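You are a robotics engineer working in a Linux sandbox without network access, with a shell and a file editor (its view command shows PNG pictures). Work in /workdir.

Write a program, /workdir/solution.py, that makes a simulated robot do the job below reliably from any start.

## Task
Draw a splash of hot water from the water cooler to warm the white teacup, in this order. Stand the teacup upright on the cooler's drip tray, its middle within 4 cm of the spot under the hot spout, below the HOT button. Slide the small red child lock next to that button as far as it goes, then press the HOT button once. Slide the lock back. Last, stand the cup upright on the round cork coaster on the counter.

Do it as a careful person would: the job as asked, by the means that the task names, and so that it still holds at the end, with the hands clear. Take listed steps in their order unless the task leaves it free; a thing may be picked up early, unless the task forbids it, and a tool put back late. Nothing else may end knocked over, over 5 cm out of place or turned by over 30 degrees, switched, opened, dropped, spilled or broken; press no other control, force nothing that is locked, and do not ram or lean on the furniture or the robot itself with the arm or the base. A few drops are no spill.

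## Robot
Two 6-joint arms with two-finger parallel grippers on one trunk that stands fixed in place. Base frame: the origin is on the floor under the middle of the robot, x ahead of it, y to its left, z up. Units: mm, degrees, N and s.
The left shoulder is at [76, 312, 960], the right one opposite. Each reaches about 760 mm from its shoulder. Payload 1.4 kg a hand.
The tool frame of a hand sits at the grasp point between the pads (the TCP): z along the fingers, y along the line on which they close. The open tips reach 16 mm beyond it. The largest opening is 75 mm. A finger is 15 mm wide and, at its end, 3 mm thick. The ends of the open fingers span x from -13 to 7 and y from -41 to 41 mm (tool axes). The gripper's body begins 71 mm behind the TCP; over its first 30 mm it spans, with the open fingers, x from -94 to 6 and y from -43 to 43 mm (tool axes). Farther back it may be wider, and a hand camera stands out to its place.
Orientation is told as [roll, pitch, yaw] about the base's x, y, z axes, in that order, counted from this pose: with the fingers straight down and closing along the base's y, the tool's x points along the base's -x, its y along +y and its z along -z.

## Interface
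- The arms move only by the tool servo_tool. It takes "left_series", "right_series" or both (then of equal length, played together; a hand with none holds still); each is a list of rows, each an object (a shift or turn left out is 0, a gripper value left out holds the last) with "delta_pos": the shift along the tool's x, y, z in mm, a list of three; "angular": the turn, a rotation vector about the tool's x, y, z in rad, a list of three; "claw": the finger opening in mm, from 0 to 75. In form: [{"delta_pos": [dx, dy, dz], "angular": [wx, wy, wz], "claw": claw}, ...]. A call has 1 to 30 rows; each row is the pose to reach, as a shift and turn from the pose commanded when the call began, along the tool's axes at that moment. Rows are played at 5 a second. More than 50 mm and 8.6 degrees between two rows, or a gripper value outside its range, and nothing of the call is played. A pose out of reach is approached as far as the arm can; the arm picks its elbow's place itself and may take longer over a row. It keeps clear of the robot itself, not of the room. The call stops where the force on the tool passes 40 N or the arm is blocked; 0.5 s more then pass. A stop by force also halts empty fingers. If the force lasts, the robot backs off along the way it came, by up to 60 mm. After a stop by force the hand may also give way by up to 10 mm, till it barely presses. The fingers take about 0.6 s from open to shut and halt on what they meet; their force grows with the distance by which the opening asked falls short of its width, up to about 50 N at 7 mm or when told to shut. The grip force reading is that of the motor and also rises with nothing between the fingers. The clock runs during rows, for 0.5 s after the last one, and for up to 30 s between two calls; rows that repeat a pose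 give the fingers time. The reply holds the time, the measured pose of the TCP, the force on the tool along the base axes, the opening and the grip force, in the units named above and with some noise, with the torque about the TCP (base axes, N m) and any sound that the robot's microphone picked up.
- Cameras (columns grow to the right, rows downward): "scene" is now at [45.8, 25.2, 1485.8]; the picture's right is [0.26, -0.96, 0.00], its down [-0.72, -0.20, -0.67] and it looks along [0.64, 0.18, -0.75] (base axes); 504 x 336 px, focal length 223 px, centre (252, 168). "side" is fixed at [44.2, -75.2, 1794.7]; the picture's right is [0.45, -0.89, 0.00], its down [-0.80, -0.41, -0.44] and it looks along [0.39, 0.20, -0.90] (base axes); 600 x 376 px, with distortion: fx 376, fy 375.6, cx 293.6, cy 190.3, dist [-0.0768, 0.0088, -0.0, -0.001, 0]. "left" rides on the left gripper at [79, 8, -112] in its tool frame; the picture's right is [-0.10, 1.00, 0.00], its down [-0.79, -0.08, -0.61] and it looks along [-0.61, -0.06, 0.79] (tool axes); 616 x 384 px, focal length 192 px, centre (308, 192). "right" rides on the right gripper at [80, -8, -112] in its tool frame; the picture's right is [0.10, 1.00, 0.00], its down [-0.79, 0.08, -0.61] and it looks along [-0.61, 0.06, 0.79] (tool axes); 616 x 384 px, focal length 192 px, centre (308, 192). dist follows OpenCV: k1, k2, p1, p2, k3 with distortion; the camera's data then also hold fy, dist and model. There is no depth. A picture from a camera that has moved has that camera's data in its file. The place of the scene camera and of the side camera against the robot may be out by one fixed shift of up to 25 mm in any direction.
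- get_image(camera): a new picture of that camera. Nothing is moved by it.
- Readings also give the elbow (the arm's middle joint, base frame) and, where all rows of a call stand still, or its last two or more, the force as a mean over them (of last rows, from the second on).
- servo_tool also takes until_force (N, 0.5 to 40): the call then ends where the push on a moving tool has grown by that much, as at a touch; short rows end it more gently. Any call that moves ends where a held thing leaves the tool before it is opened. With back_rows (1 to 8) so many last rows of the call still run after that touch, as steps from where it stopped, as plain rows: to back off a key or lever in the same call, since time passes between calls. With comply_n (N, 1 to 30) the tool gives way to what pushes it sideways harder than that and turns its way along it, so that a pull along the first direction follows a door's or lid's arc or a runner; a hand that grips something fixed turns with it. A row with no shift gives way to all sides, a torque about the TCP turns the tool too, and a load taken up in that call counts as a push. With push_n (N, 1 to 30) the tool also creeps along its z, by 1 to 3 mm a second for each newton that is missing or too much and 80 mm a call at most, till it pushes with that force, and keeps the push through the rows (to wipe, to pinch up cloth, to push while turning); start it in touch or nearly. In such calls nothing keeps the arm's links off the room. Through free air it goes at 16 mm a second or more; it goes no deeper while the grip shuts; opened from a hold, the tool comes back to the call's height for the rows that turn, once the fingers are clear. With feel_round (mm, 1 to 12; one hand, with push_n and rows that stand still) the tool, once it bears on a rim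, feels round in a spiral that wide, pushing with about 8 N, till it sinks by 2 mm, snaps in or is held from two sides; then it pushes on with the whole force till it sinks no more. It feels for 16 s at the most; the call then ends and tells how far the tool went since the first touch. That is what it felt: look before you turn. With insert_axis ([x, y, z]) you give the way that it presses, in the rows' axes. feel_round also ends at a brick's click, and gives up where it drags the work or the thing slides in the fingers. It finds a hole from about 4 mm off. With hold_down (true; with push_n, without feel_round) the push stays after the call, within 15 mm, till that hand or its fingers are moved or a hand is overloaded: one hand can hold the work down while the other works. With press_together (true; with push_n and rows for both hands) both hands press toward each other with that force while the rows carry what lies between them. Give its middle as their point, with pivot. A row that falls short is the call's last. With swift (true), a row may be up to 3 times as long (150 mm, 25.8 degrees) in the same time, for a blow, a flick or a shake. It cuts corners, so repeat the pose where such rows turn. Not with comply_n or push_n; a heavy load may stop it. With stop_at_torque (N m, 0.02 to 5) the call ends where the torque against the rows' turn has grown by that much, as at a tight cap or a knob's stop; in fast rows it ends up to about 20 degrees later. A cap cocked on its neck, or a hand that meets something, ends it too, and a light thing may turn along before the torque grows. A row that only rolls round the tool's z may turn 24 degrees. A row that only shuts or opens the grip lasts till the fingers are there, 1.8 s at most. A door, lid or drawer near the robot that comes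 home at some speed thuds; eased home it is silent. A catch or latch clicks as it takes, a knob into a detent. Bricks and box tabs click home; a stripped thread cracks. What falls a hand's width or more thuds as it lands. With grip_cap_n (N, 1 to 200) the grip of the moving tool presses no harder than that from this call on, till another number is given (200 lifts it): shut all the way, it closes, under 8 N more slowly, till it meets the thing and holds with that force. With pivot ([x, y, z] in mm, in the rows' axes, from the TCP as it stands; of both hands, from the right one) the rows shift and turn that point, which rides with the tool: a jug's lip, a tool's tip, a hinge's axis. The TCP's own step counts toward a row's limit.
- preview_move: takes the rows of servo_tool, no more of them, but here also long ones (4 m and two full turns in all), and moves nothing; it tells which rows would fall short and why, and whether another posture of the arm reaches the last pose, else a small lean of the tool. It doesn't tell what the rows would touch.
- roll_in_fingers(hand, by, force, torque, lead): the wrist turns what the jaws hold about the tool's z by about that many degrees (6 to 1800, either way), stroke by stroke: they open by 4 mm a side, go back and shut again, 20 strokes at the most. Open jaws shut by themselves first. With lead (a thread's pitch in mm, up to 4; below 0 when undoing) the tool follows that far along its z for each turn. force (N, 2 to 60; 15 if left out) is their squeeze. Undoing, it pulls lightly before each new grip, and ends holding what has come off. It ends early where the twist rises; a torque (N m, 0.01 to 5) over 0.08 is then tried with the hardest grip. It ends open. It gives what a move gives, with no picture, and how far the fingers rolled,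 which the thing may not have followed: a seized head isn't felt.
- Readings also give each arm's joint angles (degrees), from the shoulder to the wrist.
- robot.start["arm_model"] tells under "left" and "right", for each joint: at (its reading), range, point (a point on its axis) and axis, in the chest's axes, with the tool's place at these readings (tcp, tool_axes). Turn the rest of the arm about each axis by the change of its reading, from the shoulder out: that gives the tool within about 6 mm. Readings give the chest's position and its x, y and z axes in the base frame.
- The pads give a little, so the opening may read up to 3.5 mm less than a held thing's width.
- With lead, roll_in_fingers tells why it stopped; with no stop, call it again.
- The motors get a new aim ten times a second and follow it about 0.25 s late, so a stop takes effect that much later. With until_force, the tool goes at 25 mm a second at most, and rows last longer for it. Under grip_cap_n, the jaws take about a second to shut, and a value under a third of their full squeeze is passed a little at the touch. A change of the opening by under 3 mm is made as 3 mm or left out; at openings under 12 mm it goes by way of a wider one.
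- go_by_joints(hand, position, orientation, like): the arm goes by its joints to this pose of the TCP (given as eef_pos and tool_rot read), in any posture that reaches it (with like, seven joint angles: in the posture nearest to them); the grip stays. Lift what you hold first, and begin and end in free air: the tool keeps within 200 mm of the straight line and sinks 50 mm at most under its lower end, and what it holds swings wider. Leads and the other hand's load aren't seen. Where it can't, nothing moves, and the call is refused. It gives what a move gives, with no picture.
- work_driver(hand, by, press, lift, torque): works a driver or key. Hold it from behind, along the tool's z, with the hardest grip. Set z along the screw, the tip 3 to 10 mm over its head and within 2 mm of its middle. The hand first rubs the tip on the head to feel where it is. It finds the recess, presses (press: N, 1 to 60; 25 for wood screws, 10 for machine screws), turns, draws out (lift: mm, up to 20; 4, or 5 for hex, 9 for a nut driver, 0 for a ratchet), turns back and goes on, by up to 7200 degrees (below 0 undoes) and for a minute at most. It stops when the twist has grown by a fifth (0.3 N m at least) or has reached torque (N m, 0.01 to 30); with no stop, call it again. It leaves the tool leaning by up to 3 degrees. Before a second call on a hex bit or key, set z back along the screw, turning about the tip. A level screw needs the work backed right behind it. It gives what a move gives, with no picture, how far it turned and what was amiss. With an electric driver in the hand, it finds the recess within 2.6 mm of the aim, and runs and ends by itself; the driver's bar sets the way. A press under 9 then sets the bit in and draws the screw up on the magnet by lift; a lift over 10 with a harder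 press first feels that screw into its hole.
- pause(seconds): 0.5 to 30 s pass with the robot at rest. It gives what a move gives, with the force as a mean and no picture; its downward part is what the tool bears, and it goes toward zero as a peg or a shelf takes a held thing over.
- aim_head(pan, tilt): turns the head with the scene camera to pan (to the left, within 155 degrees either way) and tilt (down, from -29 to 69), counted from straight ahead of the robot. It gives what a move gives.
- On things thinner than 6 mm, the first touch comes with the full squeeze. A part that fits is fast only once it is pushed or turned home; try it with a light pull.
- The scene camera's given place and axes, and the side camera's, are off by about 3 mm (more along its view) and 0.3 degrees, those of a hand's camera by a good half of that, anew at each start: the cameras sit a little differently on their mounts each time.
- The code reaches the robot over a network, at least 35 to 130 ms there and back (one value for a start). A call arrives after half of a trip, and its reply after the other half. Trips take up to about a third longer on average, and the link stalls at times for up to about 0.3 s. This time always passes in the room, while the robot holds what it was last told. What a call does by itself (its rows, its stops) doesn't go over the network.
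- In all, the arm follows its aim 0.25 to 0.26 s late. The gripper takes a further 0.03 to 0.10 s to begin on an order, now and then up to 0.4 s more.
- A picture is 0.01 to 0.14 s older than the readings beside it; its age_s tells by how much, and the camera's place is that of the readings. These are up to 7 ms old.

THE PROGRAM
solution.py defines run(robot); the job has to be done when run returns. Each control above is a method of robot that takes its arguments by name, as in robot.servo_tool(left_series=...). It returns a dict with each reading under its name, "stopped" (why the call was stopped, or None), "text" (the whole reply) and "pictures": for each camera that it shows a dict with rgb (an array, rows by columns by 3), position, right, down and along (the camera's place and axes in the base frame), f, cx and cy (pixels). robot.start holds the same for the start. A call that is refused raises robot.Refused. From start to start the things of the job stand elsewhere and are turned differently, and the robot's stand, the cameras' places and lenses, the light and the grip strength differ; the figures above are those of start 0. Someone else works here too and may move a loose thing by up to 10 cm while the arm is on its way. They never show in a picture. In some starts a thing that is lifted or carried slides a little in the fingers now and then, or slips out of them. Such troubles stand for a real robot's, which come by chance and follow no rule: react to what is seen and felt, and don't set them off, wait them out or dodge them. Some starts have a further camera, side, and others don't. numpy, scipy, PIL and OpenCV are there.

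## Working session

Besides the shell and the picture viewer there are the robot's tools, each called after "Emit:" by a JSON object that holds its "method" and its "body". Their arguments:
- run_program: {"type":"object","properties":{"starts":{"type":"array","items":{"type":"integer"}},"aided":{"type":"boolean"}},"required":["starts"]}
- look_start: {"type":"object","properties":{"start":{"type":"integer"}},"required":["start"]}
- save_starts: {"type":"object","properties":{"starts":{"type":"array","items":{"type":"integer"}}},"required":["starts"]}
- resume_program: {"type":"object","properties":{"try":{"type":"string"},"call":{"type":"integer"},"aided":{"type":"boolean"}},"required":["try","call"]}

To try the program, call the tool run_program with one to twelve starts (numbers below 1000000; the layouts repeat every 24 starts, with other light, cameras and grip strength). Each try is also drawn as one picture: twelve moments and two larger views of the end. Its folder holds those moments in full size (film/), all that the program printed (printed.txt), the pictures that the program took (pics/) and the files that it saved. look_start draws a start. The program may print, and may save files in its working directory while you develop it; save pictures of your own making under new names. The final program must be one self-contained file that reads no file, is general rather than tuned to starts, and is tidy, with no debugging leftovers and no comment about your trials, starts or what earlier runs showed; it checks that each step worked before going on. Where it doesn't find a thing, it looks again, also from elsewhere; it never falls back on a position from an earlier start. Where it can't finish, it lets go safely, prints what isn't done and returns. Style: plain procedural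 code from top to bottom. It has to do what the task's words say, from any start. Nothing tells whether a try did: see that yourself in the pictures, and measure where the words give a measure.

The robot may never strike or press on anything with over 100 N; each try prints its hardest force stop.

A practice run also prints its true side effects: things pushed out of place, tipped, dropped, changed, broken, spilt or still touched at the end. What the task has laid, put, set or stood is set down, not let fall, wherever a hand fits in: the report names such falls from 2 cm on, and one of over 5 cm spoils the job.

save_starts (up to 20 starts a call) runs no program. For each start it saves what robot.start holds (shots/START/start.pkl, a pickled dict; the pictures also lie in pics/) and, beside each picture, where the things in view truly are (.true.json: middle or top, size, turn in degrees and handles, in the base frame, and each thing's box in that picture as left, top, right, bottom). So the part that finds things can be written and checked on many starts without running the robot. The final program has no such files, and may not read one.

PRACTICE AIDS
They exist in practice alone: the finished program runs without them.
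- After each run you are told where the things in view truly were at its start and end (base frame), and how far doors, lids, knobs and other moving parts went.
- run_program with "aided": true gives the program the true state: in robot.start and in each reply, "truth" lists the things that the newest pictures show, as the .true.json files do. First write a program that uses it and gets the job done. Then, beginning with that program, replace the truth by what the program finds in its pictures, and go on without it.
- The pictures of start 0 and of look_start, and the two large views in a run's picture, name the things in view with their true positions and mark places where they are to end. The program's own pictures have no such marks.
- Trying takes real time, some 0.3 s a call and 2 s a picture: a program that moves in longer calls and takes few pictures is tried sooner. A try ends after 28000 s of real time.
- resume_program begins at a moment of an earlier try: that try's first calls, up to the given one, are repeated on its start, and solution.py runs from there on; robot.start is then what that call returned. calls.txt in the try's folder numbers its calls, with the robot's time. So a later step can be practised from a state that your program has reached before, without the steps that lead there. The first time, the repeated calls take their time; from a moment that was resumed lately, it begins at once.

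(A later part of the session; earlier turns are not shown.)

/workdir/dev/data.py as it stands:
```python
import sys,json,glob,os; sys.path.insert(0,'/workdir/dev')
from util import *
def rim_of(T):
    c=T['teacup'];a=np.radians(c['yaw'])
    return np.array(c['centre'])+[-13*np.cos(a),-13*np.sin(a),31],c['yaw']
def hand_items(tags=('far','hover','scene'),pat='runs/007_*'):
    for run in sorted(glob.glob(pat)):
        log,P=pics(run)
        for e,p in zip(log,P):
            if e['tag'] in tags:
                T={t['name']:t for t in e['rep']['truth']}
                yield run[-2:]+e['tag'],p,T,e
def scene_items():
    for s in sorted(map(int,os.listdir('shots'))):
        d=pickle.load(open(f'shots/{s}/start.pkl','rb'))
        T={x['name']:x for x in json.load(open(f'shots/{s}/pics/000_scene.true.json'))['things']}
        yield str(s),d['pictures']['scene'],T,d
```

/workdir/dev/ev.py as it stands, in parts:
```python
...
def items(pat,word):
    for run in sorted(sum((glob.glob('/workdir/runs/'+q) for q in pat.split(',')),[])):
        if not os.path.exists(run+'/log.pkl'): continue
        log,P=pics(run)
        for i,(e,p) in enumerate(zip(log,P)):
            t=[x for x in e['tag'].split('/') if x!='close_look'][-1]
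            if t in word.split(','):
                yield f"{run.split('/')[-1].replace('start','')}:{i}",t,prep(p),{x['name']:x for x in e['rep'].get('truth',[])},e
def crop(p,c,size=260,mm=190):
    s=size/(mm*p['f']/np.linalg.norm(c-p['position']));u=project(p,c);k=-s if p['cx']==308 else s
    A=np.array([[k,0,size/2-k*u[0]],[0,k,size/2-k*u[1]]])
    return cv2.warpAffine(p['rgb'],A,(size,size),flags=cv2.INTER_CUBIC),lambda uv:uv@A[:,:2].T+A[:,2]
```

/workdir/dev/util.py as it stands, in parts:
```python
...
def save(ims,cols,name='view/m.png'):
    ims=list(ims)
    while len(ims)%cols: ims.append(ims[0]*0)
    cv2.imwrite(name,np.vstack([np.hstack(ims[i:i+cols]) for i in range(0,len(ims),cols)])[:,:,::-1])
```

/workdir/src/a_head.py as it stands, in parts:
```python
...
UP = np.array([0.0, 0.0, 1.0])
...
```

```bash
cd /workdir && cat src/e_task.py
```

```text
# ---------------------------------------------------------------- looking

def picture(bot, camera):
    pic = dict(bot.robot.get_image(camera=camera)["pictures"][camera])
    for key in ("position", "right", "down", "along"):
        pic[key] = np.array(pic[key], float)
    pic["cues"] = colour_cues(pic["rgb"])
    pic["lean_doubt"] = 0.05 if camera == "scene" else 2.0
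    return pic


def levelled(bot, hand, pose, place):
    """Where a hand has to go for a place in its picture, given how upright things seem to lean there."""
    here = tool(bot, hand)[0]
    return here + turn([pose[3], pose[4], 0]).T @ (place - here)


def search_room(bot, finder, what, cameras=("scene",)):
    """Look round, with the head turned and the arms swung in several ways, until the finder finds something."""
    for swing, (pan, tilt) in product((55, 10, 85), ((5, 52), (-35, 52), (40, 55), (-65, 50), (0, 38))):
        if (pan, tilt) == (5, 52):
            for hand in ("left", "right"):
                park(bot, hand, swing)
        bot.now.update(bot.robot.aim_head(pan=pan, tilt=tilt))
        bot.now.update(bot.robot.pause(seconds=0.5))
        for camera in cameras if (pan, tilt) == (5, 52) else ("scene",):
            found = finder(picture(bot, camera))
            if found is not None:
                return found
    raise Unfinished(f"{what} cannot be seen")


def survey_counter(bot, with_cup):
    """Find the worktop, the coaster and, if asked, the cup on the worktop."""
    def finder(pic):
        counter = find_counter(pic)
        if counter is None or not with_cup:
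            return counter
        in_reach = np.minimum(*(gap(counter.places, shoulder(bot, hand)) for hand in ("left", "right"))) < 720
        counter.cup = find_cup(pic, counter.places[in_reach] + CUP_HEIGHT * UP, 0.1)
        return counter if counter.cup else None

    return search_room(bot, finder, "the upright cup or the coaster" if with_cup else "the coaster")


def close_look(bot, hand, finder, guess, viewpoint, what):
    """Measure a round thing with a hand's camera, following it if it is not where it was expected."""
    for sidestep in (0, 0, 20, -20):
        place, axes = viewpoint(guess)
        if leeway(bot, hand, place, axes) < 0:
            break
        move(bot, hand, place + sidestep * axes[:, 1] + abs(sidestep) / 2 * UP, axes, within=6)
        pic = picture(bot, hand)
        found = finder(pic, grid(guess, 140, 7, (-15, 0, 15)), 35)
        if found is not None:
            found.pic = pic
            found.place = levelled(bot, hand, found.pose, found.top)
            if np.linalg.norm(found.place - guess) < 22:
                return found
            guess = found.place
    raise Mishap(f"the {hand} hand did not see {what}")


def inspect_cup(bot, hand, rim):
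    """The cup's rim and the way its handle points, seen from as steeply above as the arm allows."""
    def viewpoint(rim):
        for tilt in range(5, 60, 5):
            axes = aim(outward(bot, hand, rim), tilt)
            place = rim - 20 * UP - axes @ [38, 0, 90]
            if leeway(bot, hand, place, axes) > 6:
                break
        return place, axes

    swing_toward(bot, hand, rim)
    cup = close_look(bot, hand, find_cup, rim, viewpoint, "the cup")
    return cup.place, handle_heading(cup.pic, cup)[0]


def measure_cooler(bot):
    """Find the cooler, and measure it with the camera of the hand that will work it."""
    rough = search_room(bot, find_buttons, "the cooler's buttons", ("scene", "right", "left")).pose
    hand = bot.server = nearer_hand(bot, rough[:3])
    swing_toward(bot, hand, rough[:3])
    grip(bot, hand, 0)
    for offset in ([-130, -55, 90], [-150, -45, 110], [-115, -70, 100], [-165, -55, 85]):
        move(bot, hand, rough[:3] + yawed(rough[5]) @ offset, aim(rough[5], 35), within=6)
        pic = picture(bot, hand)
        buttons = find_buttons(pic)
        fit = buttons and find_grille(pic, buttons)
        if fit:
            bot.hot, bot.facing = levelled(bot, hand, fit.pose, fit.pose[:3]), fit.pose[5]
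            return
    raise Unfinished("the cooler's buttons and drip tray cannot be made out")


def at_cooler(bot, offset):
    return bot.hot + yawed(bot.facing) @ offset


# ---------------------------------------------------------------- handling the cup

def handle_pose(rim, yaw, offset=HANDLE_GRASP):
    return rim + yawed(yaw) @ offset, aim(yaw, HANDLE_TILT)


def rim_pose(rim, yaw, tilt, side, height=-8):
    return rim + yawed(yaw) @ [2, 40 * side, height], aim(yaw, tilt, -7 * side)


def handle_leeway(bot, hand, rim, yaw):
    """The joints' leeway for looking at the cup and taking its handle along a heading."""
    if abs(wrap(yaw - outward(bot, hand, rim))) > 50:
        return -1.0
    return min(leeway(bot, hand, *handle_pose(rim, yaw, offset)) for offset in (HANDLE_GRASP, LOOK_ON_COUNTER))


def close_on_cup(bot, hand, rim, widths):
    """Shut the fingers and check that they hold a part of the cup that wide."""
    if not widths[0] < grip(bot, hand, 0) < widths[1]:
        raise Mishap("the fingers missed the cup")
    here, axes = tool(bot, hand)
    bot.held = SimpleNamespace(hand=hand, offset=axes.T @ (rim - here), least_opening=widths[0] / 2, home=(here, axes))


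def take_handle(bot, hand, rim, yaw, look_from):
    """Take the cup by its handle, approaching along a heading, and lift it a little."""
    grip(bot, hand, 75)
    rim = close_look(bot, hand, find_cup, rim, lambda rim: handle_pose(rim, yaw, look_from), "the cup").place
    place, axes = handle_pose(rim, yaw)
    if leeway(bot, hand, place, axes) < 0:
        raise Mishap("the cup's handle is out of reach")
    grip(bot, hand, 55)
    move(bot, hand, *handle_pose(rim, yaw, (-70, 0, -20)), step=15, within=4)
    move(bot, hand, place, axes, step=8, within=2.5)
    close_on_cup(bot, hand, rim, (7, 24))
    move(bot, hand, place + 22 * UP, axes, step=8)


def set_down(bot, hand, place, axes):
    """Lower the cup from just above this pose of the hand until it stands, and let go."""
    move(bot, hand, place + 26 * UP, axes, step=15, within=3)
    nudge(bot, hand, -9 * UP)
    room = tool(bot, hand)[0][2] - place[2]
    if feel(bot, hand, -UP, room + 30, least=room - 20) >= room + 30:
        raise Mishap("the cup met nothing to stand on")
    opening = 55 if bot.held.least_opening > 2 else 40
    bot.held = None
    grip(bot, hand, opening)


def transfer_spot(bot, counter):
    """The rim's place for a cup on free worktop, as near to the hand that works the cooler as is safe."""
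    free = counter.places[(counter.room >= 80) & (gap(counter.places, counter.coaster) > 105)]
    free = free[gap(free, shoulder(bot, bot.server)) > 400]
    if not len(free):
        raise Unfinished("there is no free place on the counter")
    return free[gap(free, shoulder(bot, bot.server)).argmin()] + CUP_HEIGHT * UP


def plan_turn(bot, hand, rim, handle, spot, wanted):
    """Tilt, side of the rim and the two headings that bring the handle nearest to the wanted way."""
    def headings(place, tilt, side):
        return [(off, outward(bot, hand, place) + off) for off in range(-90, 91, 6)
                if all(leeway(bot, hand, *rim_pose(place, outward(bot, hand, place) + off, tilt, side, height)) > 6
                       for height in (-8, 55))]

    plans = []
    for tilt, side in product((26, 36, 46), (1, -1)):
        for (off, take), (off_after, put) in product(headings(rim, tilt, side), headings(spot, tilt, side)):
            if abs(wrap(handle - take - 90 * side)) > 75 and abs(put - take) < 170:
                cost = 4 * abs(wrap(handle + put - take - wanted)) + tilt + (off ** 2 + off_after ** 2) / 80
                plans.append((cost, tilt, side, take, put))
    if not plans:
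        raise Unfinished("the cup is out of reach")
    return min(plans)[1:]


def turn_cup(bot, hand, rim, handle, spot, wanted):
    """Carry the empty cup by its rim to the spot, turning its handle toward the wanted way."""
    tilt, side, take, put = plan_turn(bot, hand, rim, handle, spot, wanted)
    grip(bot, hand, 42)
    seen = close_look(bot, hand, find_cup, rim, lambda rim: rim_pose(rim, take, tilt, side, 55), "the cup").place
    if gap(seen, rim) > 25:
        raise Mishap("the cup has been moved")
    place, axes = rim_pose(seen, take, tilt, side)
    move(bot, hand, place + 30 * UP, axes, step=15, within=4)
    move(bot, hand, place, axes, step=10, within=3)
    close_on_cup(bot, hand, seen, (2, 12))
    move(bot, hand, place + 35 * UP, axes, step=10)
    spot = np.r_[spot[:2], seen[2]]
    move(bot, hand, *rim_pose(spot, put, tilt, side, 27), step=20)
    set_down(bot, hand, *rim_pose(spot, put, tilt, side))
    move(bot, hand, *rim_pose(spot, put, tilt, side, 60), step=15)
    return spot


def fetch_from_counter(bot, counter, taker):
    """End with the cup's handle in the taker's fingers, well above the counter."""
    hand = nearer_hand(bot, counter.cup.top)
    rim, handle = inspect_cup(bot, hand, counter.cup.top)
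    for turns in range(TRIES):
        if handle_leeway(bot, taker, rim, handle + 180) > 4:
            break
        if turns == TRIES - 1:
            raise Mishap("the cup's handle could not be turned toward the hand")
        spot = transfer_spot(bot, counter)
        rim = turn_cup(bot, hand, rim, handle, spot, outward(bot, taker, spot) + 175)
        rim, handle = inspect_cup(bot, hand, rim)
    if hand != taker:
        park(bot, hand)
        swing_toward(bot, taker, rim)
    take_handle(bot, taker, rim, handle + 180, LOOK_ON_COUNTER)
    here, axes = tool(bot, taker)
    move(bot, taker, here + 25 * UP, axes, step=12)


def leave_cup(bot, hand, rim, yaw):
    """Set down the cup that hangs by its handle, and draw the fingers off it."""
    set_down(bot, hand, *handle_pose(rim, yaw))
    move(bot, hand, *handle_pose(rim, yaw, (-88, 0, 0)), step=12)
    grip(bot, hand, 75)


def leave_at_transfer_spot(bot, hand, counter):
    """Stand the cup where either hand can take its handle."""
    spot = transfer_spot(bot, counter)
    yaw = best_heading(bot, {hand, nearer_hand(bot, counter.coaster)}, spot)
    move(bot, hand, *handle_pose(spot + 50 * UP, yaw), step=22)
    leave_cup(bot, hand, spot, yaw)
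    move(bot, hand, *handle_pose(spot, yaw, LOOK_ON_COUNTER), step=20)


def best_heading(bot, hands, rim):
    """The heading of a hold on the handle that suits these hands best."""
    return max(range(-120, 121, 4), key=lambda yaw: min(
        min(handle_leeway(bot, hand, rim, yaw), 15) - abs(yaw - outward(bot, hand, rim)) / 5 for hand in hands))


def pass_cooler(bot, down):
    """Lead the hand along the cooler's front, down to the drip tray or up from it."""
    route = [[-165, 10, 100], [-135, 0, -125], [-100, 0, -225]]
    for offset in route if down else route[::-1]:
        move(bot, bot.server, at_cooler(bot, offset), aim(bot.facing, HANDLE_TILT), step=22)


def wanted_on_tray(bot):
    return at_cooler(bot, UNDER_SPOUT + [-3, 0, CUP_HEIGHT])


def cup_to_tray(bot):
    hand, rim = bot.server, wanted_on_tray(bot)
    if bot.cup_on_tray:
        swing_toward(bot, hand, bot.hot)
        pass_cooler(bot, down=True)
        take_handle(bot, hand, rim, bot.facing, LOOK_ON_TRAY)
    else:
        fetch_from_counter(bot, survey_counter(bot, with_cup=True), hand)
        pass_cooler(bot, down=True)
        bot.cup_on_tray = True
    leave_cup(bot, hand, rim, bot.facing)
    cup = close_look(bot, hand, find_cup, rim, lambda rim: handle_pose(rim, bot.facing, LOOK_ON_TRAY), "the cup")
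    if gap(cup.place, rim) > 20:
        raise Mishap("the cup does not stand under the hot spout")
    pass_cooler(bot, down=False)


# ---------------------------------------------------------------- working the cooler

def look_at_panel(bot):
    """The places of HOT and of the lock for the hand, and how far the lock is slid up."""
    hand = bot.server
    grip(bot, hand, 38)
    for offset in ([-55, 63, 48], [-75, 45, 62], [-70, 70, 65], [-90, 20, 60]):
        move(bot, hand, at_cooler(bot, offset), aim(bot.facing, PANEL_TILT), within=6)
        fit = find_buttons(picture(bot, hand))
        if fit and np.linalg.norm(fit.pose[:3] - bot.hot) < 45:
            hot, lock = cooler_points(fit.pose, np.array([[0, 0, 0], LOCK + fit.slide * UP]))
            return hot, lock, fit.slide
    raise Unfinished("the cooler's buttons cannot be made out")


def slide_lock(bot, goal):
    """Pinch the lock and slide it to its upper or lower stop, until it is seen to be there."""
    hand, axes, inward = bot.server, aim(bot.facing, PANEL_TILT), heading(bot.facing)
    way = UP if goal else -UP
    for attempt in range(TRIES + 1):
        _, lock, slide = look_at_panel(bot)
        if abs(slide - goal) < 3:
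            return
        if attempt == TRIES:
            raise Unfinished("the child lock does not slide")
        place = lock - FINGERTIP * axes[:, 2]
        move(bot, hand, place - 18 * inward, axes, step=15, within=2.5)
        move(bot, hand, place - 4 * inward, axes, step=5, within=2.5)
        feel(bot, hand, inward, 16, lag_at_touch=5)
        nudge(bot, hand, -7 * inward)
        if 14 < grip(bot, hand, 0) < 25:
            feel(bot, hand, way, 32, lag_at_touch=18 + 12 * attempt, least=abs(slide - goal) - 3, give=0.4)
        grip(bot, hand, 38)
        nudge(bot, hand, -35 * inward)


def press_hot(bot):
    """Press HOT with the shut fingertips until it clicks, and come off it at once."""
    hand, axes, inward = bot.server, aim(bot.facing, PANEL_TILT), heading(bot.facing)
    for _ in range(2):
        hot = look_at_panel(bot)[0]
        grip(bot, hand, 0)
        place = hot - FINGERTIP * axes[:, 2]
        move(bot, hand, place - 25 * inward, axes, step=15, within=3)
        move(bot, hand, place - 10 * inward, axes, step=5, within=2.5)
        bot.clicked, sent = False, 0
        while not bot.clicked and sent < 60 and np.linalg.norm(force(bot, hand)) < MOST_FORCE:
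            nudge(bot, hand, 3 * inward)
            sent += 3
        nudge(bot, hand, 2 * inward)
        nudge(bot, hand, -(sent + 25) * inward)
        if bot.clicked:
            return
    raise Unfinished("the HOT button did not click")


# ---------------------------------------------------------------- the job

def cup_to_coaster(bot):
    counter = survey_counter(bot, with_cup=not bot.cup_on_tray)
    hand, rim = bot.server, counter.coaster + CUP_HEIGHT * UP
    if bot.cup_on_tray:
        swing_toward(bot, hand, bot.hot)
        pass_cooler(bot, down=True)
        take_handle(bot, hand, wanted_on_tray(bot), bot.facing, LOOK_ON_TRAY)
        pass_cooler(bot, down=False)
        bot.cup_on_tray = False
        if handle_leeway(bot, hand, rim, best_heading(bot, [hand], rim)) < 12:
            leave_at_transfer_spot(bot, hand, counter)
            counter = survey_counter(bot, with_cup=True)
    if not bot.held:
        hand = nearer_hand(bot, counter.coaster)
        fetch_from_counter(bot, counter, hand)
    yaw = best_heading(bot, [hand], rim)
    coaster = close_look(bot, hand, find_coaster, counter.coaster,
                         lambda top: handle_pose(top + (CUP_HEIGHT + 55) * UP, yaw), "the coaster").place
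    rim = coaster + CUP_HEIGHT * UP
    leave_cup(bot, hand, rim, yaw)
    cup = close_look(bot, hand, find_cup, rim, lambda rim: handle_pose(rim, yaw, LOOK_ON_COUNTER), "the cup")
    if gap(cup.place, rim) > 20:
        raise Mishap("the cup does not stand in the middle of the coaster")
    park(bot, hand)


def withdraw(bot):
    """Put down the cup if it is held, and bring both hands back clear of everything."""
    if bot.held:
        hand = bot.held.hand
        here, axes = tool(bot, hand)
        if bot.cup_on_tray:
            set_down(bot, hand, *handle_pose(wanted_on_tray(bot), bot.facing))
        else:
            move(bot, hand, np.r_[here[:2], bot.held.home[0][2] + 45], axes)
            set_down(bot, hand, *bot.held.home)
    for hand in ("left", "right"):
        grip(bot, hand, 45)
        here, axes = tool(bot, hand)
        if hand == bot.server and (yawed(-bot.facing) @ (here - bot.hot))[1] < 200 and here[2] < bot.hot[2] + 70:
            depth = (here - bot.hot) @ heading(bot.facing)
            move(bot, hand, here - max(depth + 110, 0) * heading(bot.facing) + 10 * UP, axes, step=15)
            move(bot, hand, at_cooler(bot, [-140, 0, max(here[2] - bot.hot[2], -125)]), aim(bot.facing, HANDLE_TILT))
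        elif here[2] < WORKTOP_HEIGHT + 115:
            move(bot, hand, np.r_[here[:2], WORKTOP_HEIGHT + 120], axes, step=15)
        park(bot, hand)


def keep_trying(bot, step, *details):
    for _ in range(TRIES):
        try:
            return step(bot, *details)
        except Mishap as mishap:
            print(f"Trouble: {mishap}.")
            withdraw(bot)
    raise Unfinished("the same step failed again and again")


def run(robot):
    bot = SimpleNamespace(robot=robot, now=dict(robot.start), server=None, held=None, cup_on_tray=False, clicked=False)
    keep_trying(bot, measure_cooler)
    keep_trying(bot, cup_to_tray)
    keep_trying(bot, slide_lock, LOCK_TRAVEL)
    keep_trying(bot, press_hot)
    keep_trying(bot, slide_lock, 0)
    keep_trying(bot, cup_to_coaster)
```

```bash
cd /workdir && cat dev/wrap.py dev/ev.py dev/mk.sh dev/calls.py; ls runs; nproc
```

```text
# ---- development logging
import pickle, inspect, traceback
_run = run
CHEAT = True
class Spy:
    def __init__(s, r):
        s.r = r; s.start = r.start; s.Refused = r.Refused; s.log = []; s.last = dict(r.start); s.calls = []
    def __getattr__(s, name):
        f = getattr(s.r, name)
        def g(**kw):
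            rep = f(**kw); s.last.update({k: v for k, v in rep.items() if k != 'pictures'})
            tag = '/'.join(fr.function for fr in inspect.stack(0)[1:7][::-1] if fr.function not in ('run', '_run', 'g', 'play', 'picture', '<module>'))
            if name == 'get_image':
                s.log.append(dict(tag=tag, cam=kw['camera'], rep=rep, call=len(s.calls) + 1, last={k: v for k, v in s.last.items() if k not in ('pictures', 'text')}))
            s.calls.append(dict(name=name, tag=tag, kw=kw, rep={k: v for k, v in rep.items() if k != 'pictures'}))
            return rep
        return g
def run(robot):
    np.set_printoptions(precision=1, suppress=True)
    spy = Spy(robot)
    if CHEAT:
        def true_cup():
            c = [t for t in spy.last['truth'] if t['name'] == 'teacup'][0]
            return np.array(c['centre']) - 13 * heading(np.array(c['yaw'])) + 31 * UP, c['yaw']
        def cheat_cup(pic, rims, doubt):
            rim = true_cup()[0]
            fits = [fit_round(pic, CUP, rim + d, rim[2], min(doubt, 22)) for d in grid(np.zeros(3), 7, 14, (-7, 7))]
            pose, share = max(fits, key=lambda f: f[1])
            return SimpleNamespace(top=pose[:3], pose=pose, share=share)
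        globals()['find_cup'] = cheat_cup
        globals()['handle_heading'] = lambda pic, cup: (true_cup()[1], None)
    _close = close_on_cup
    def close_and_show(bot, hand, rim, widths):
        _close(bot, hand, rim, widths); spy.get_image(camera=hand)
    globals()['close_on_cup'] = close_and_show
    try:
        _run(spy)
    except Exception:
        print(traceback.format_exc()[-350:])
    finally:
        pickle.dump(spy.log, open('log.pkl', 'wb')); pickle.dump(spy.calls, open('calls.pkl', 'wb'))
import sys; sys.path.insert(0,'/workdir/dev')
from data import *
import time
exec(''.join(open(f).read() for f in sorted(glob.glob('/workdir/src/*.py'))))
np.set_printoptions(precision=1,suppress=True,linewidth=170)
def prep(p):
    p=dict(p)
    for k in('position','right','down','along'): p[k]=np.array(p[k],float)
    p['cues']=colour_cues(p['rgb']); p['lean_doubt']=2 if p['cx']==308 else 0.05
    return p
def items(pat,word):
    for run in sorted(sum((glob.glob('/workdir/runs/'+q) for q in pat.split(',')),[])):
        if not os.path.exists(run+'/log.pkl'): continue
        log,P=pics(run)
        for i,(e,p) in enumerate(zip(log,P)):
            t=[x for x in e['tag'].split('/') if x!='close_look'][-1]
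            if t in word.split(','):
                yield f"{run.split('/')[-1].replace('start','')}:{i}",t,prep(p),{x['name']:x for x in e['rep'].get('truth',[])},e
def crop(p,c,size=260,mm=190):
    s=size/(mm*p['f']/np.linalg.norm(c-p['position']));u=project(p,c);k=-s if p['cx']==308 else s
    A=np.array([[k,0,size/2-k*u[0]],[0,k,size/2-k*u[1]]])
    return cv2.warpAffine(p['rgb'],A,(size,size),flags=cv2.INTER_CUBIC),lambda uv:uv@A[:,:2].T+A[:,2]
cd /workdir; cat src/a_head.py src/b_vision.py src/c_vision2.py src/d_motion.py src/e_task.py > solution.py
if [ "$1" != final ]; then cat dev/wrap.py >> solution.py; fi
python -m pyflakes solution.py 2>/dev/null; python -c "import ast;ast.parse(open('solution.py').read())"; wc -l solution.py
import sys,pickle,numpy as np
C=pickle.load(open(sys.argv[1]+'/calls.pkl','rb'));a,b=int(sys.argv[2]),int(sys.argv[3]) if len(sys.argv)>3 else 10**6
if a<0:a+=len(C)
for i,c in enumerate(C):
    if not a<=i+1<=b: continue
    r=c['rep'];t='/'.join(c['tag'].split('/')[-2:])
    if c['name']!='servo_tool': print(i+1,c['name'],t);continue
    h=[k for k in c['kw'] if 'series' in k][0].split('_')[0]
    print(i+1,h[0],t,*np.round(r[h+'_eef_pos'],1),'F',*np.round(r[h+'_contact_force']).astype(int),'o',r[h+'_opening'],r.get('heard') or '',(r['stopped'] or '')[:90])
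002_start1
004_start20
005_start1
006_start1
007_start24
007_start26
007_start27
007_start28
007_start30
007_start35
007_start40
007_start44
008_start1
009_start1
010_start1
011_start1
012_start48
012_start49
013_start48
013_start49
013_start68
014_start48
014_start49
014_start50
014_start51
014_start52
014_start53
014_start54
014_start55
2
```

```bash
cd /workdir && cat dev/data.py; tail -n +22 dev/ev.py; cat dev/tv2.py; ls runs/014_start48 runs/014_start48/pics | head -60; cat runs/014_start48/printed.txt | head; python -c "
import pickle
L=pickle.load(open('runs/014_start48/log.pkl','rb'))
for i,e in enumerate(L): print(i,e['tag'],e['cam'],[t['name'] for t in e['rep'].get('truth',[])])
print(L[3]['rep']['truth'])
print(L[3]['rep']['pictures'][L[3]['cam']].keys())
"
```

```text
import sys,json,glob,os; sys.path.insert(0,'/workdir/dev')
from util import *
def rim_of(T):
    c=T['teacup'];a=np.radians(c['yaw'])
    return np.array(c['centre'])+[-13*np.cos(a),-13*np.sin(a),31],c['yaw']
def hand_items(tags=('far','hover','scene'),pat='runs/007_*'):
    for run in sorted(glob.glob(pat)):
        log,P=pics(run)
        for e,p in zip(log,P):
            if e['tag'] in tags:
                T={t['name']:t for t in e['rep']['truth']}
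                yield run[-2:]+e['tag'],p,T,e
def scene_items():
    for s in sorted(map(int,os.listdir('shots'))):
        d=pickle.load(open(f'shots/{s}/start.pkl','rb'))
        T={x['name']:x for x in json.load(open(f'shots/{s}/pics/000_scene.true.json'))['things']}
        yield str(s),d['pictures']['scene'],T,d
    return cv2.warpAffine(p['rgb'],A,(size,size),flags=cv2.INTER_CUBIC),lambda uv:uv@A[:,:2].T+A[:,2]
import sys; sys.path.insert(0,'dev')
from tv import *
ims=[]
for n,p,T,d in list(scene_items())+list(hand_items(('scene','front','lock'))):
    p=prep(p);t0=time.time();s=n
    b=find_buttons(p);hot=np.array(T['water cooler hot button']['handles'][0]) if 'water cooler hot button' in T else np.zeros(3)
    if b:
        s+=f' btn {b.pose[:3]-hot} {b.pose[3:]} {b.miss:.1f}'
        if 'front' in n:
            g=find_grille(p,b)
            s+=f' grille {g.pose[:3]-hot} {g.pose[3:]} {g.miss:.1f}' if g else ' NOGRILLE'
    else: s+=' nobtn'
    if p['cx']!=308:
        c=find_counter(p);rim,yaw=rim_of(T)
        if c:
            cup=find_cup(p,c.places+62*UP,0.1)
            ok=(c.room>=80)&(gap(c.places,c.coaster)>100);P=c.places[ok];spot=P[gap(P,np.array([60,-300,0])).argmin()]
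            s+=f' spot {spot[:2]} cup {cup.top-rim} {cup.share:.2f} {cup.score:.2f}' if cup else ' NOCUP'
            im=cv2.resize(p['rgb'],(504,336));dots(im,proj(p,c.places[c.room<=8]),(255,0,0),1);dots(im,proj(p,spot),(0,200,0),3);ims.append(cv2.resize(im,(336,224),interpolation=cv2.INTER_AREA))
        else: s+=' NOCOUNTER'
    print(s,round(time.time()-t0,1))
save(ims,6)
runs/014_start48:
calls.pkl
calls.txt
film
film.png
log.pkl
pics
printed.txt
solution.py

runs/014_start48/pics:
000_left.json
000_left.png
000_right.json
000_right.png
000_scene.json
000_scene.png
000_side.json
000_side.png
008_scene.json
008_scene.png
015_right.json
015_right.png
022_scene.json
022_scene.png
027_left.json
027_left.png
030_left.json
030_left.png
035_left.json
035_left.png
056_left.json
056_left.png
066_right.json
066_right.png
075_right.json
075_right.png
103_right.json
103_right.png
112_right.json
112_right.png
148_right.json
148_right.png
151_right.json
151_right.png
166_right.json
166_right.png
199_right.json
199_right.png
207_scene.json
207_scene.png
217_right.json
217_right.png
224_right.json
224_right.png
258_scene.json
258_scene.png
262_left.json
262_left.png
266_left.json
0 keep_trying/measure_cooler/search_room scene ['teacup', 'tray under the hot spout', 'water cooler child lock', 'water cooler hot button', 'cork coaster', 'water bill envelope', 'dishwasher start button', 'power bill envelope', 'dishwasher cancel button', 'water cooler cold button', 'end cabinet drawer']
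1 keep_trying/measure_cooler right ['teacup', 'tray under the hot spout', 'water cooler child lock', 'water cooler hot button', 'cork coaster', 'water cooler cold button', 'water bill envelope', 'dishwasher start button', 'power bill envelope', 'dishwasher cancel button', 'empty five-gallon jug', 'end cabinet drawer']
2 keep_trying/cup_to_tray/survey_counter/search_room scene ['teacup', 'tray under the hot spout', 'water cooler child lock', 'water cooler hot button', 'cork coaster', 'water bill envelope', 'dishwasher start button', 'power bill envelope', 'dishwasher cancel button', 'water cooler cold button', 'end cabinet drawer']
3 keep_trying/cup_to_tray/fetch_from_counter/inspect_cup/close_look left ['teacup', 'tray under the hot spout', 'water cooler child lock', 'water cooler hot button', 'cork coaster', 'end cabinet drawer', 'water bill envelope', 'water cooler cold button', 'power bill envelope', 'canister lid']
4 keep_trying/cup_to_tray/fetch_from_counter/turn_cup/close_look left ['teacup', 'tray under the hot spout', 'water cooler child lock', 'water cooler hot button', 'cork coaster', 'end cabinet drawer', 'water bill envelope', 'power bill envelope', 'water cooler cold button', 'canister lid', 'steel canister']
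5 keep_trying/cup_to_tray/fetch_from_counter/turn_cup/close_and_show left ['teacup', 'tray under the hot spout', 'water cooler child lock', 'water cooler hot button', 'cork coaster', 'end cabinet drawer', 'water bill envelope', 'power bill envelope', 'water cooler cold button', 'dishwasher start button', 'steel canister']
6 keep_trying/cup_to_tray/fetch_from_counter/inspect_cup/close_look left ['teacup', 'tray under the hot spout', 'water cooler child lock', 'water cooler hot button', 'cork coaster', 'end cabinet drawer', 'water bill envelope', 'water cooler cold button', 'power bill envelope']
7 keep_trying/cup_to_tray/fetch_from_counter/take_handle/close_look right ['teacup', 'tray under the hot spout', 'water cooler child lock', 'water cooler hot button', 'cork coaster', 'water bill envelope', 'dishwasher start button', 'power bill envelope', 'dishwasher cancel button', 'end cabinet drawer']
8 keep_trying/cup_to_tray/fetch_from_counter/take_handle/close_and_show right ['teacup', 'tray under the hot spout', 'water cooler child lock', 'water cooler hot button', 'cork coaster', 'water bill envelope', 'dishwasher start button', 'power bill envelope', 'end cabinet drawer', 'dishwasher cancel button']
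9 keep_trying/cup_to_tray/close_look right ['teacup', 'tray under the hot spout', 'water cooler child lock', 'water cooler hot button', 'cork coaster', 'water cooler cold button', 'water bill envelope', 'dishwasher start button', 'power bill envelope', 'dishwasher cancel button', 'water cooler door', 'end cabinet drawer']
10 keep_trying/slide_lock/look_at_panel right ['teacup', 'tray under the hot spout', 'water cooler child lock', 'water cooler hot button', 'cork coaster', 'water cooler cold button', 'water bill envelope', 'dishwasher start button', 'power bill envelope', 'dishwasher cancel button', 'empty five-gallon jug', 'end cabinet drawer']
11 keep_trying/slide_lock/look_at_panel right ['teacup', 'tray under the hot spout', 'water cooler child lock', 'water cooler hot button', 'cork coaster', 'water cooler cold button', 'water bill envelope', 'dishwasher start button', 'power bill envelope', 'dishwasher cancel button', 'empty five-gallon jug', 'end cabinet drawer']
12 keep_trying/press_hot/look_at_panel right ['teacup', 'tray under the hot spout', 'water cooler child lock', 'water cooler hot button', 'cork coaster', 'water cooler cold button', 'water bill envelope', 'dishwasher start button', 'power bill envelope', 'dishwasher cancel button', 'empty five-gallon jug', 'end cabinet drawer']
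13 keep_trying/slide_lock/look_at_panel right ['teacup', 'tray under the hot spout', 'water cooler child lock', 'water cooler hot button', 'cork coaster', 'water cooler cold button', 'water bill envelope', 'dishwasher start button', 'power bill envelope', 'dishwasher cancel button', 'empty five-gallon jug', 'end cabinet drawer']
14 keep_trying/slide_lock/look_at_panel right ['teacup', 'tray under the hot spout', 'water cooler child lock', 'water cooler hot button', 'cork coaster', 'water cooler cold button', 'water bill envelope', 'dishwasher start button', 'power bill envelope', 'dishwasher cancel button', 'empty five-gallon jug', 'end cabinet drawer']
15 keep_trying/cup_to_coaster/survey_counter/search_room scene ['teacup', 'tray under the hot spout', 'water cooler child lock', 'water cooler hot button', 'cork coaster', 'water bill envelope', 'dishwasher start button', 'power bill envelope', 'dishwasher cancel button', 'water cooler cold button', 'end cabinet drawer']
16 keep_trying/cup_to_coaster/take_handle/close_look right ['teacup', 'tray under the hot spout', 'water cooler child lock', 'water cooler hot button', 'cork coaster', 'water cooler cold button', 'water bill envelope', 'dishwasher start button', 'power bill envelope', 'dishwasher cancel button', 'water cooler door', 'end cabinet drawer']
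17 keep_trying/cup_to_coaster/take_handle/close_and_show right ['teacup', 'tray under the hot spout', 'water cooler child lock', 'water cooler hot button', 'cork coaster', 'water cooler cold button', 'water bill envelope', 'dishwasher start button', 'power bill envelope', 'dishwasher cancel button', 'water cooler door', 'end cabinet drawer']
18 keep_trying/cup_to_coaster/survey_counter/search_room scene ['teacup', 'tray under the hot spout', 'water cooler child lock', 'water cooler hot button', 'cork coaster', 'water bill envelope', 'dishwasher start button', 'power bill envelope', 'dishwasher cancel button', 'water cooler cold button', 'end cabinet drawer']
19 keep_trying/cup_to_coaster/fetch_from_counter/inspect_cup/close_look left ['teacup', 'tray under the hot spout', 'water cooler child lock', 'water cooler hot button', 'cork coaster', 'end cabinet drawer', 'water bill envelope', 'water cooler cold button', 'power bill envelope']
20 keep_trying/cup_to_coaster/fetch_from_counter/take_handle/close_look left ['teacup', 'tray under the hot spout', 'water cooler child lock', 'water cooler hot button', 'cork coaster', 'water cooler cold button', 'end cabinet drawer', 'water bill envelope', 'power bill envelope']
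21 keep_trying/cup_to_coaster/fetch_from_counter/take_handle/close_and_show left ['teacup', 'tray under the hot spout', 'water cooler child lock', 'water cooler hot button', 'cork coaster', 'end cabinet drawer', 'water cooler cold button', 'water bill envelope', 'power bill envelope']
22 keep_trying/cup_to_coaster/close_look left ['teacup', 'tray under the hot spout', 'water cooler child lock', 'water cooler hot button', 'cork coaster', 'water bill envelope', 'power bill envelope', 'end cabinet drawer', 'steel canister', 'canister lid', 'water cooler cold button', 'dishwasher start button', 'tin pail', 'box of water filters']
23 keep_trying/cup_to_coaster/close_look left ['teacup', 'tray under the hot spout', 'water cooler child lock', 'water cooler hot button', 'cork coaster', 'water bill envelope', 'power bill envelope', 'end cabinet drawer', 'steel canister', 'canister lid', 'tin pail', 'water cooler cold button', 'box of water filters', 'dishwasher start button']
24 keep_trying/cup_to_coaster/close_look left ['teacup', 'tray under the hot spout', 'water cooler child lock', 'water cooler hot button', 'cork coaster', 'water bill envelope', 'power bill envelope', 'end cabinet drawer', 'canister lid', 'steel canister', 'water cooler cold button', 'tin pail', 'dishwasher start button', 'box of water filters']
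[{'name': 'teacup', 'centre': [387.0, 227.0, 941.0], 'size': [112.0, 86.0, 62.0], 'yaw': -80.0, 'tilt': 0, 'foot_top_z': [910.0, 972.0], 'handles': [[397.0, 176.0, 950.0]]}, {'name': 'tray under the hot spout', 'top': [585.0, -230.0, 600.0], 'size': [90.0, 90.0], 'yaw': -90.0}, {'name': 'water cooler child lock', 'centre': [512.0, -165.0, 900.0], 'handles': [[508.0, -165.0, 900.0]], 'moves': 'slides', 'axis': [0.0, 0.0, 1.0], 'now': -0.0, 'shut_open': [0.0, 22.0]}, {'name': 'water cooler hot button', 'centre': [516.0, -230.0, 900.0], 'handles': [[513.0, -230.0, 900.0]], 'moves': 'slides', 'axis': [1.0, 0.0, 0.0], 'now': -0.0, 'shut_open': [0.0, 3.0]}, {'name': 'cork coaster', 'centre': [527.0, 378.0, 913.0], 'size': [92.0, 92.0, 6.0], 'yaw': 36.0, 'tilt': 0, 'foot_top_z': [910.0, 916.0]}, {'name': 'end cabinet drawer', 'centre': [518.0, 379.0, 776.0], 'handles': [[291.0, 379.0, 792.0]], 'moves': 'slides', 'axis': [-1.0, 0.0, 0.0], 'now': 0.0, 'shut_open': [0.0, 420.0]}, {'name': 'water bill envelope', 'centre': [465.0, 550.0, 911.0], 'size': [220.0, 105.0, 2.0], 'yaw': 20.0, 'tilt': 0, 'foot_top_z': [910.0, 912.0]}, {'name': 'water cooler cold button', 'centre': [516.0, -350.0, 900.0], 'handles': [[513.0, -350.0, 900.0]], 'moves': 'slides', 'axis': [1.0, 0.0, 0.0], 'now': -0.0, 'shut_open': [0.0, 3.0]}, {'name': 'power bill envelope', 'centre': [495.0, 570.0, 914.0], 'size': [220.0, 105.0, 2.0], 'yaw': -10.0, 'tilt': 0, 'foot_top_z': [912.0, 915.0]}, {'name': 'canister lid', 'centre': [810.0, 360.0, 1082.0], 'size': [180.0, 180.0, 45.0], 'yaw': 0.0, 'tilt': 0, 'foot_top_z': [1060.0, 1105.0]}]
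dict_keys(['position', 'right', 'down', 'along', 'f', 'cx', 'cy', 'age_s', 'rgb'])
```

View /workdir/start0/pics/000_scene.png

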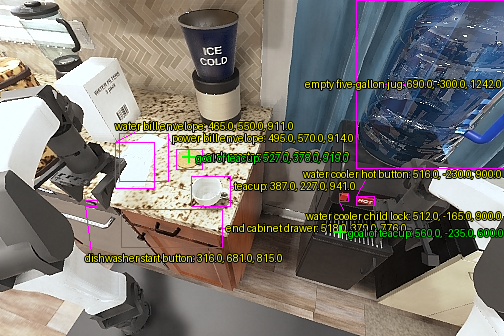

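```bash
cd /workdir && cat dev/util.py; cat > /tmp/v.py <<'E'
import sys; sys.path.insert(0,'/workdir/dev')
from ev import *
ims=[]
for n,t,p,T,e in items('014*','inspect_cup'):
    rim,yaw=rim_of(T)
    im,f=crop(p,rim-20*UP,240,200)
    cv2.putText(im,n[4:],(2,12),0,0.4,(255,0,0),1)
    ims.append(im)
print(len(ims))
save(ims,6)
E
python /tmp/v.py
```

```text
import pickle,numpy as np,cv2
from scipy.spatial.transform import Rotation as Rot
def camR(p): return np.column_stack([p['right'],p['down'],p['along']])
def proj(p,X):
    c=(np.atleast_2d(X)-p['position'])@camR(p)
    return c[:,:2]/c[:,2:]*p['f']+[p['cx'],p['cy']]
def ray(p,uv):
    uv=np.atleast_2d(uv).astype(float)
    d=np.column_stack([(uv-[p['cx'],p['cy']])/p['f'],np.ones(len(uv))])@camR(p).T
    return d/np.linalg.norm(d,axis=1)[:,None]
def pics(run):
    log=pickle.load(open(f'{run}/log.pkl','rb'))
    return log,[e['rep']['pictures'][e['cam']] for e in log]
def level_view(p,target,f=900,size=(700,500),up=(0,0,1)):
    a=np.array(target,float)-p['position'];a/=np.linalg.norm(a)
    r=np.cross(a,up);r/=np.linalg.norm(r);d=np.cross(a,r)
    q=dict(position=p['position'],right=r,down=d,along=a,f=f,cx=size[0]/2,cy=size[1]/2)
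    K=lambda c:np.array([[c['f'],0,c['cx']],[0,c['f'],c['cy']],[0,0,1]])
    H=K(q)@camR(q).T@camR(p)@np.linalg.inv(K(p))
    q['rgb']=cv2.warpPerspective(p['rgb'],H,size,flags=cv2.INTER_CUBIC)
    return q
def circle(c,r,n=60):
    t=np.linspace(0,2*np.pi,n,endpoint=False)
    return np.array(c)+r*np.column_stack([np.cos(t),np.sin(t),0*t])
def dots(im,uv,col=(255,0,0),r=1):
    for u in uv:
        if np.all(np.abs(u)<1e4): cv2.circle(im,(int(round(u[0])),int(round(u[1]))),r,col,-1)
def save(ims,cols,name='view/m.png'):
    ims=list(ims)
    while len(ims)%cols: ims.append(ims[0]*0)
    cv2.imwrite(name,np.vstack([np.hstack(ims[i:i+cols]) for i in range(0,len(ims),cols)])[:,:,::-1])
29
```

View /workdir/view/m.png

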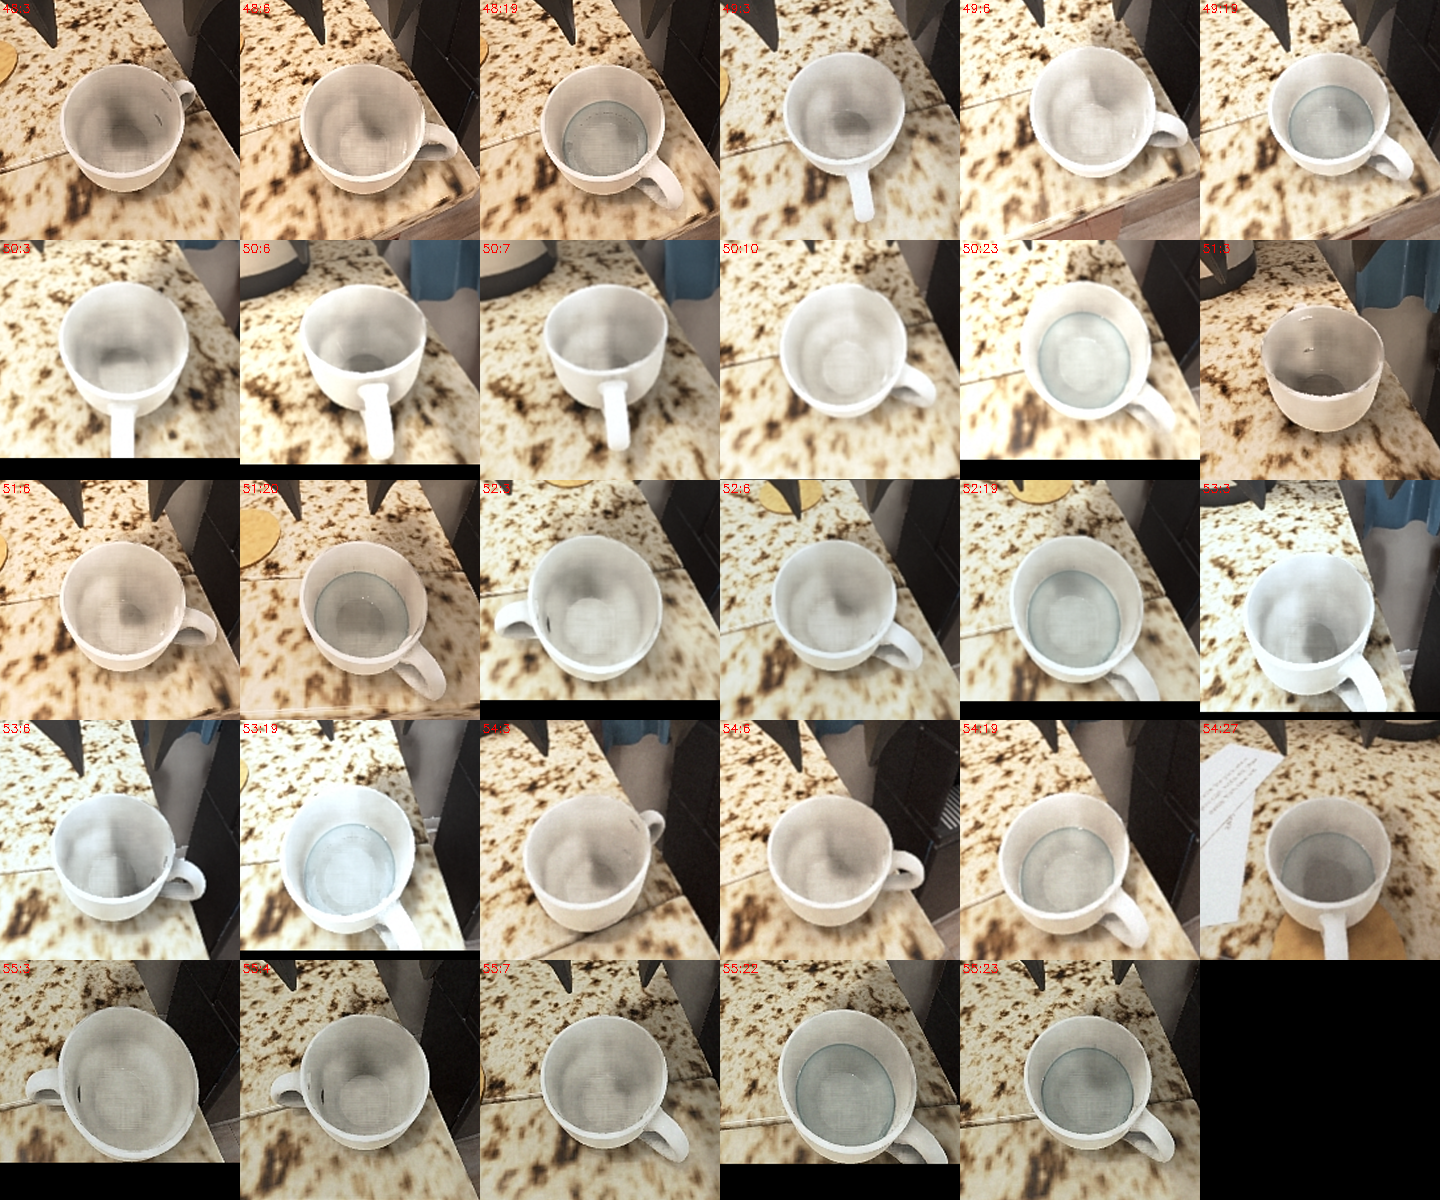

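```bash
cd /workdir && cat > /tmp/v.py <<'E'
import sys; sys.path.insert(0,'/workdir/dev')
from ev import *
ims=[]
for n,t,p,T,e in items('014*','cup_to_coaster'):
    c=np.array(T['cork coaster']['centre'])
    im=p['rgb'][::-1,::-1][0:384,158:458].copy()
    im=cv2.resize(im,None,fx=0.7,fy=0.7,interpolation=cv2.INTER_AREA)
    cv2.putText(im,n[4:],(2,12),0,0.4,(255,0,0),1)
    ims.append(im)
print(len(ims))
save(ims,7)
E
python /tmp/v.py
```

```text
22
```

View /workdir/view/m.png

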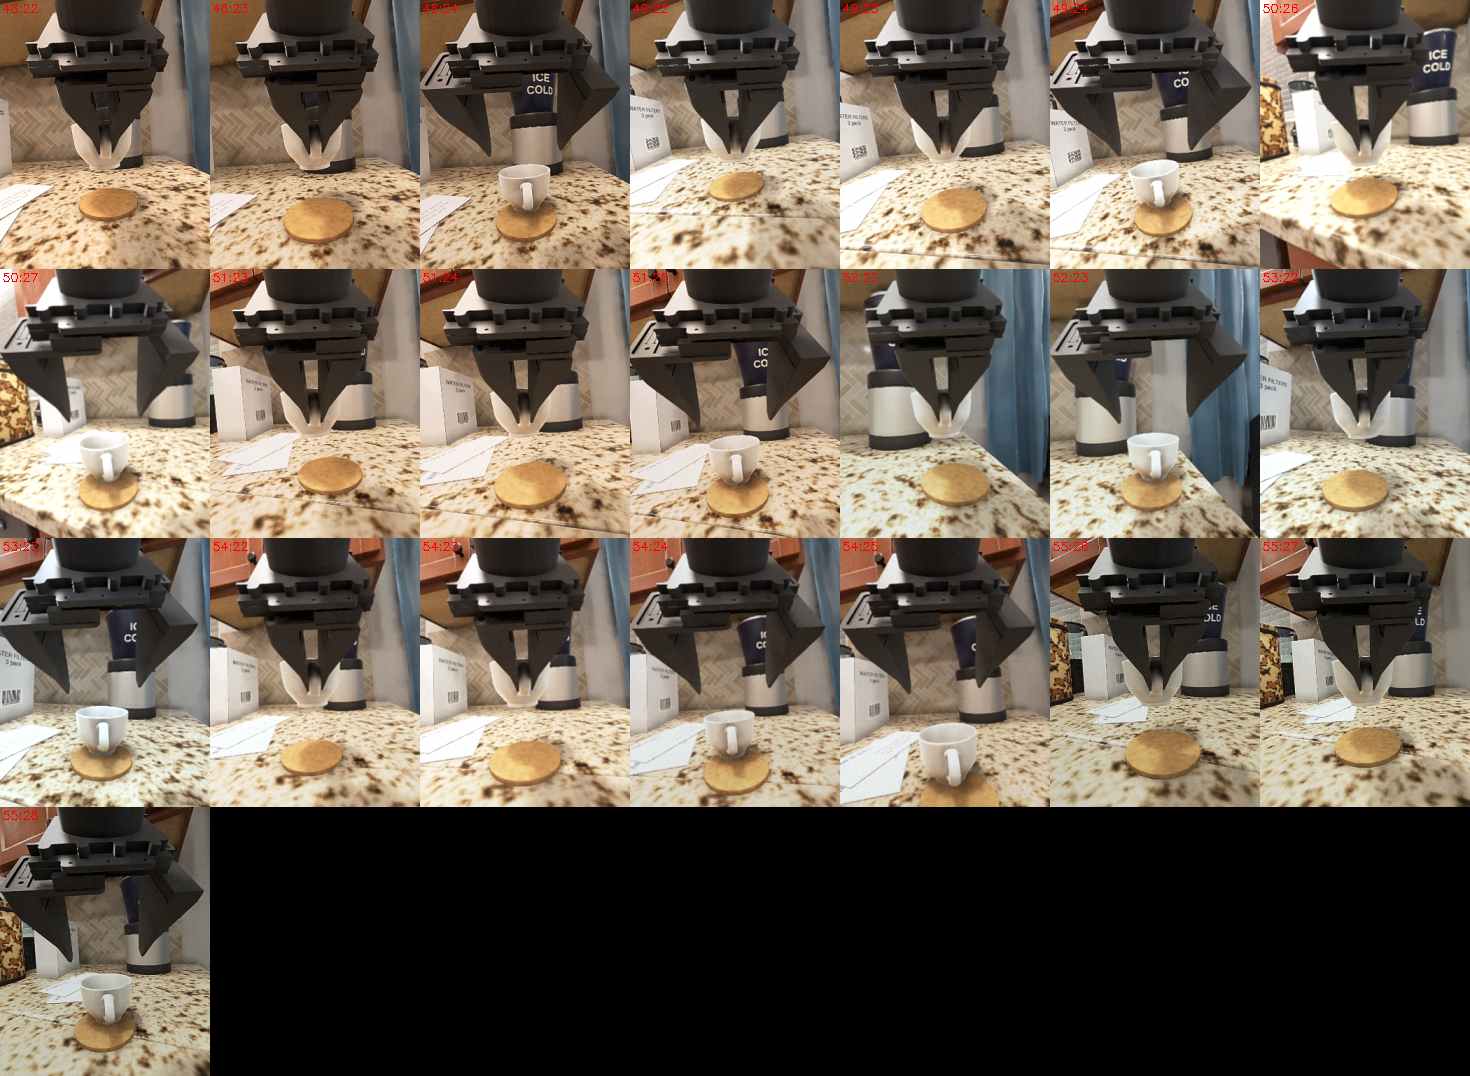

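```bash
cd /workdir && python - <<'E'
import pickle
C=pickle.load(open('runs/014_start48/calls.pkl','rb'))
print([ (i+1,c['tag'].split('/')[-1]) for i,c in enumerate(C) if c['name']=='get_image'][-5:], len(C))
E
python dev/calls.py runs/014_start48 279 305 | cut -c1-110; cat > /tmp/v.py <<'E'
import sys; sys.path.insert(0,'/workdir/dev')
from ev import *
ims=[]
for n,t,p,T,e in items('014*','take_handle,turn_cup,cup_to_tray'):
    rim,yaw=rim_of(T)
    im,f=crop(p,rim-20*UP,170,200)
    cv2.putText(im,n[4:],(2,12),0,0.4,(255,0,0),1)
    ims.append(im)
print(len(ims))
save(ims,9)
E
python /tmp/v.py
```

```text
[(235, 'close_look'), (240, 'close_and_show'), (245, 'close_look'), (247, 'close_look'), (267, 'close_look')] 269
44
```

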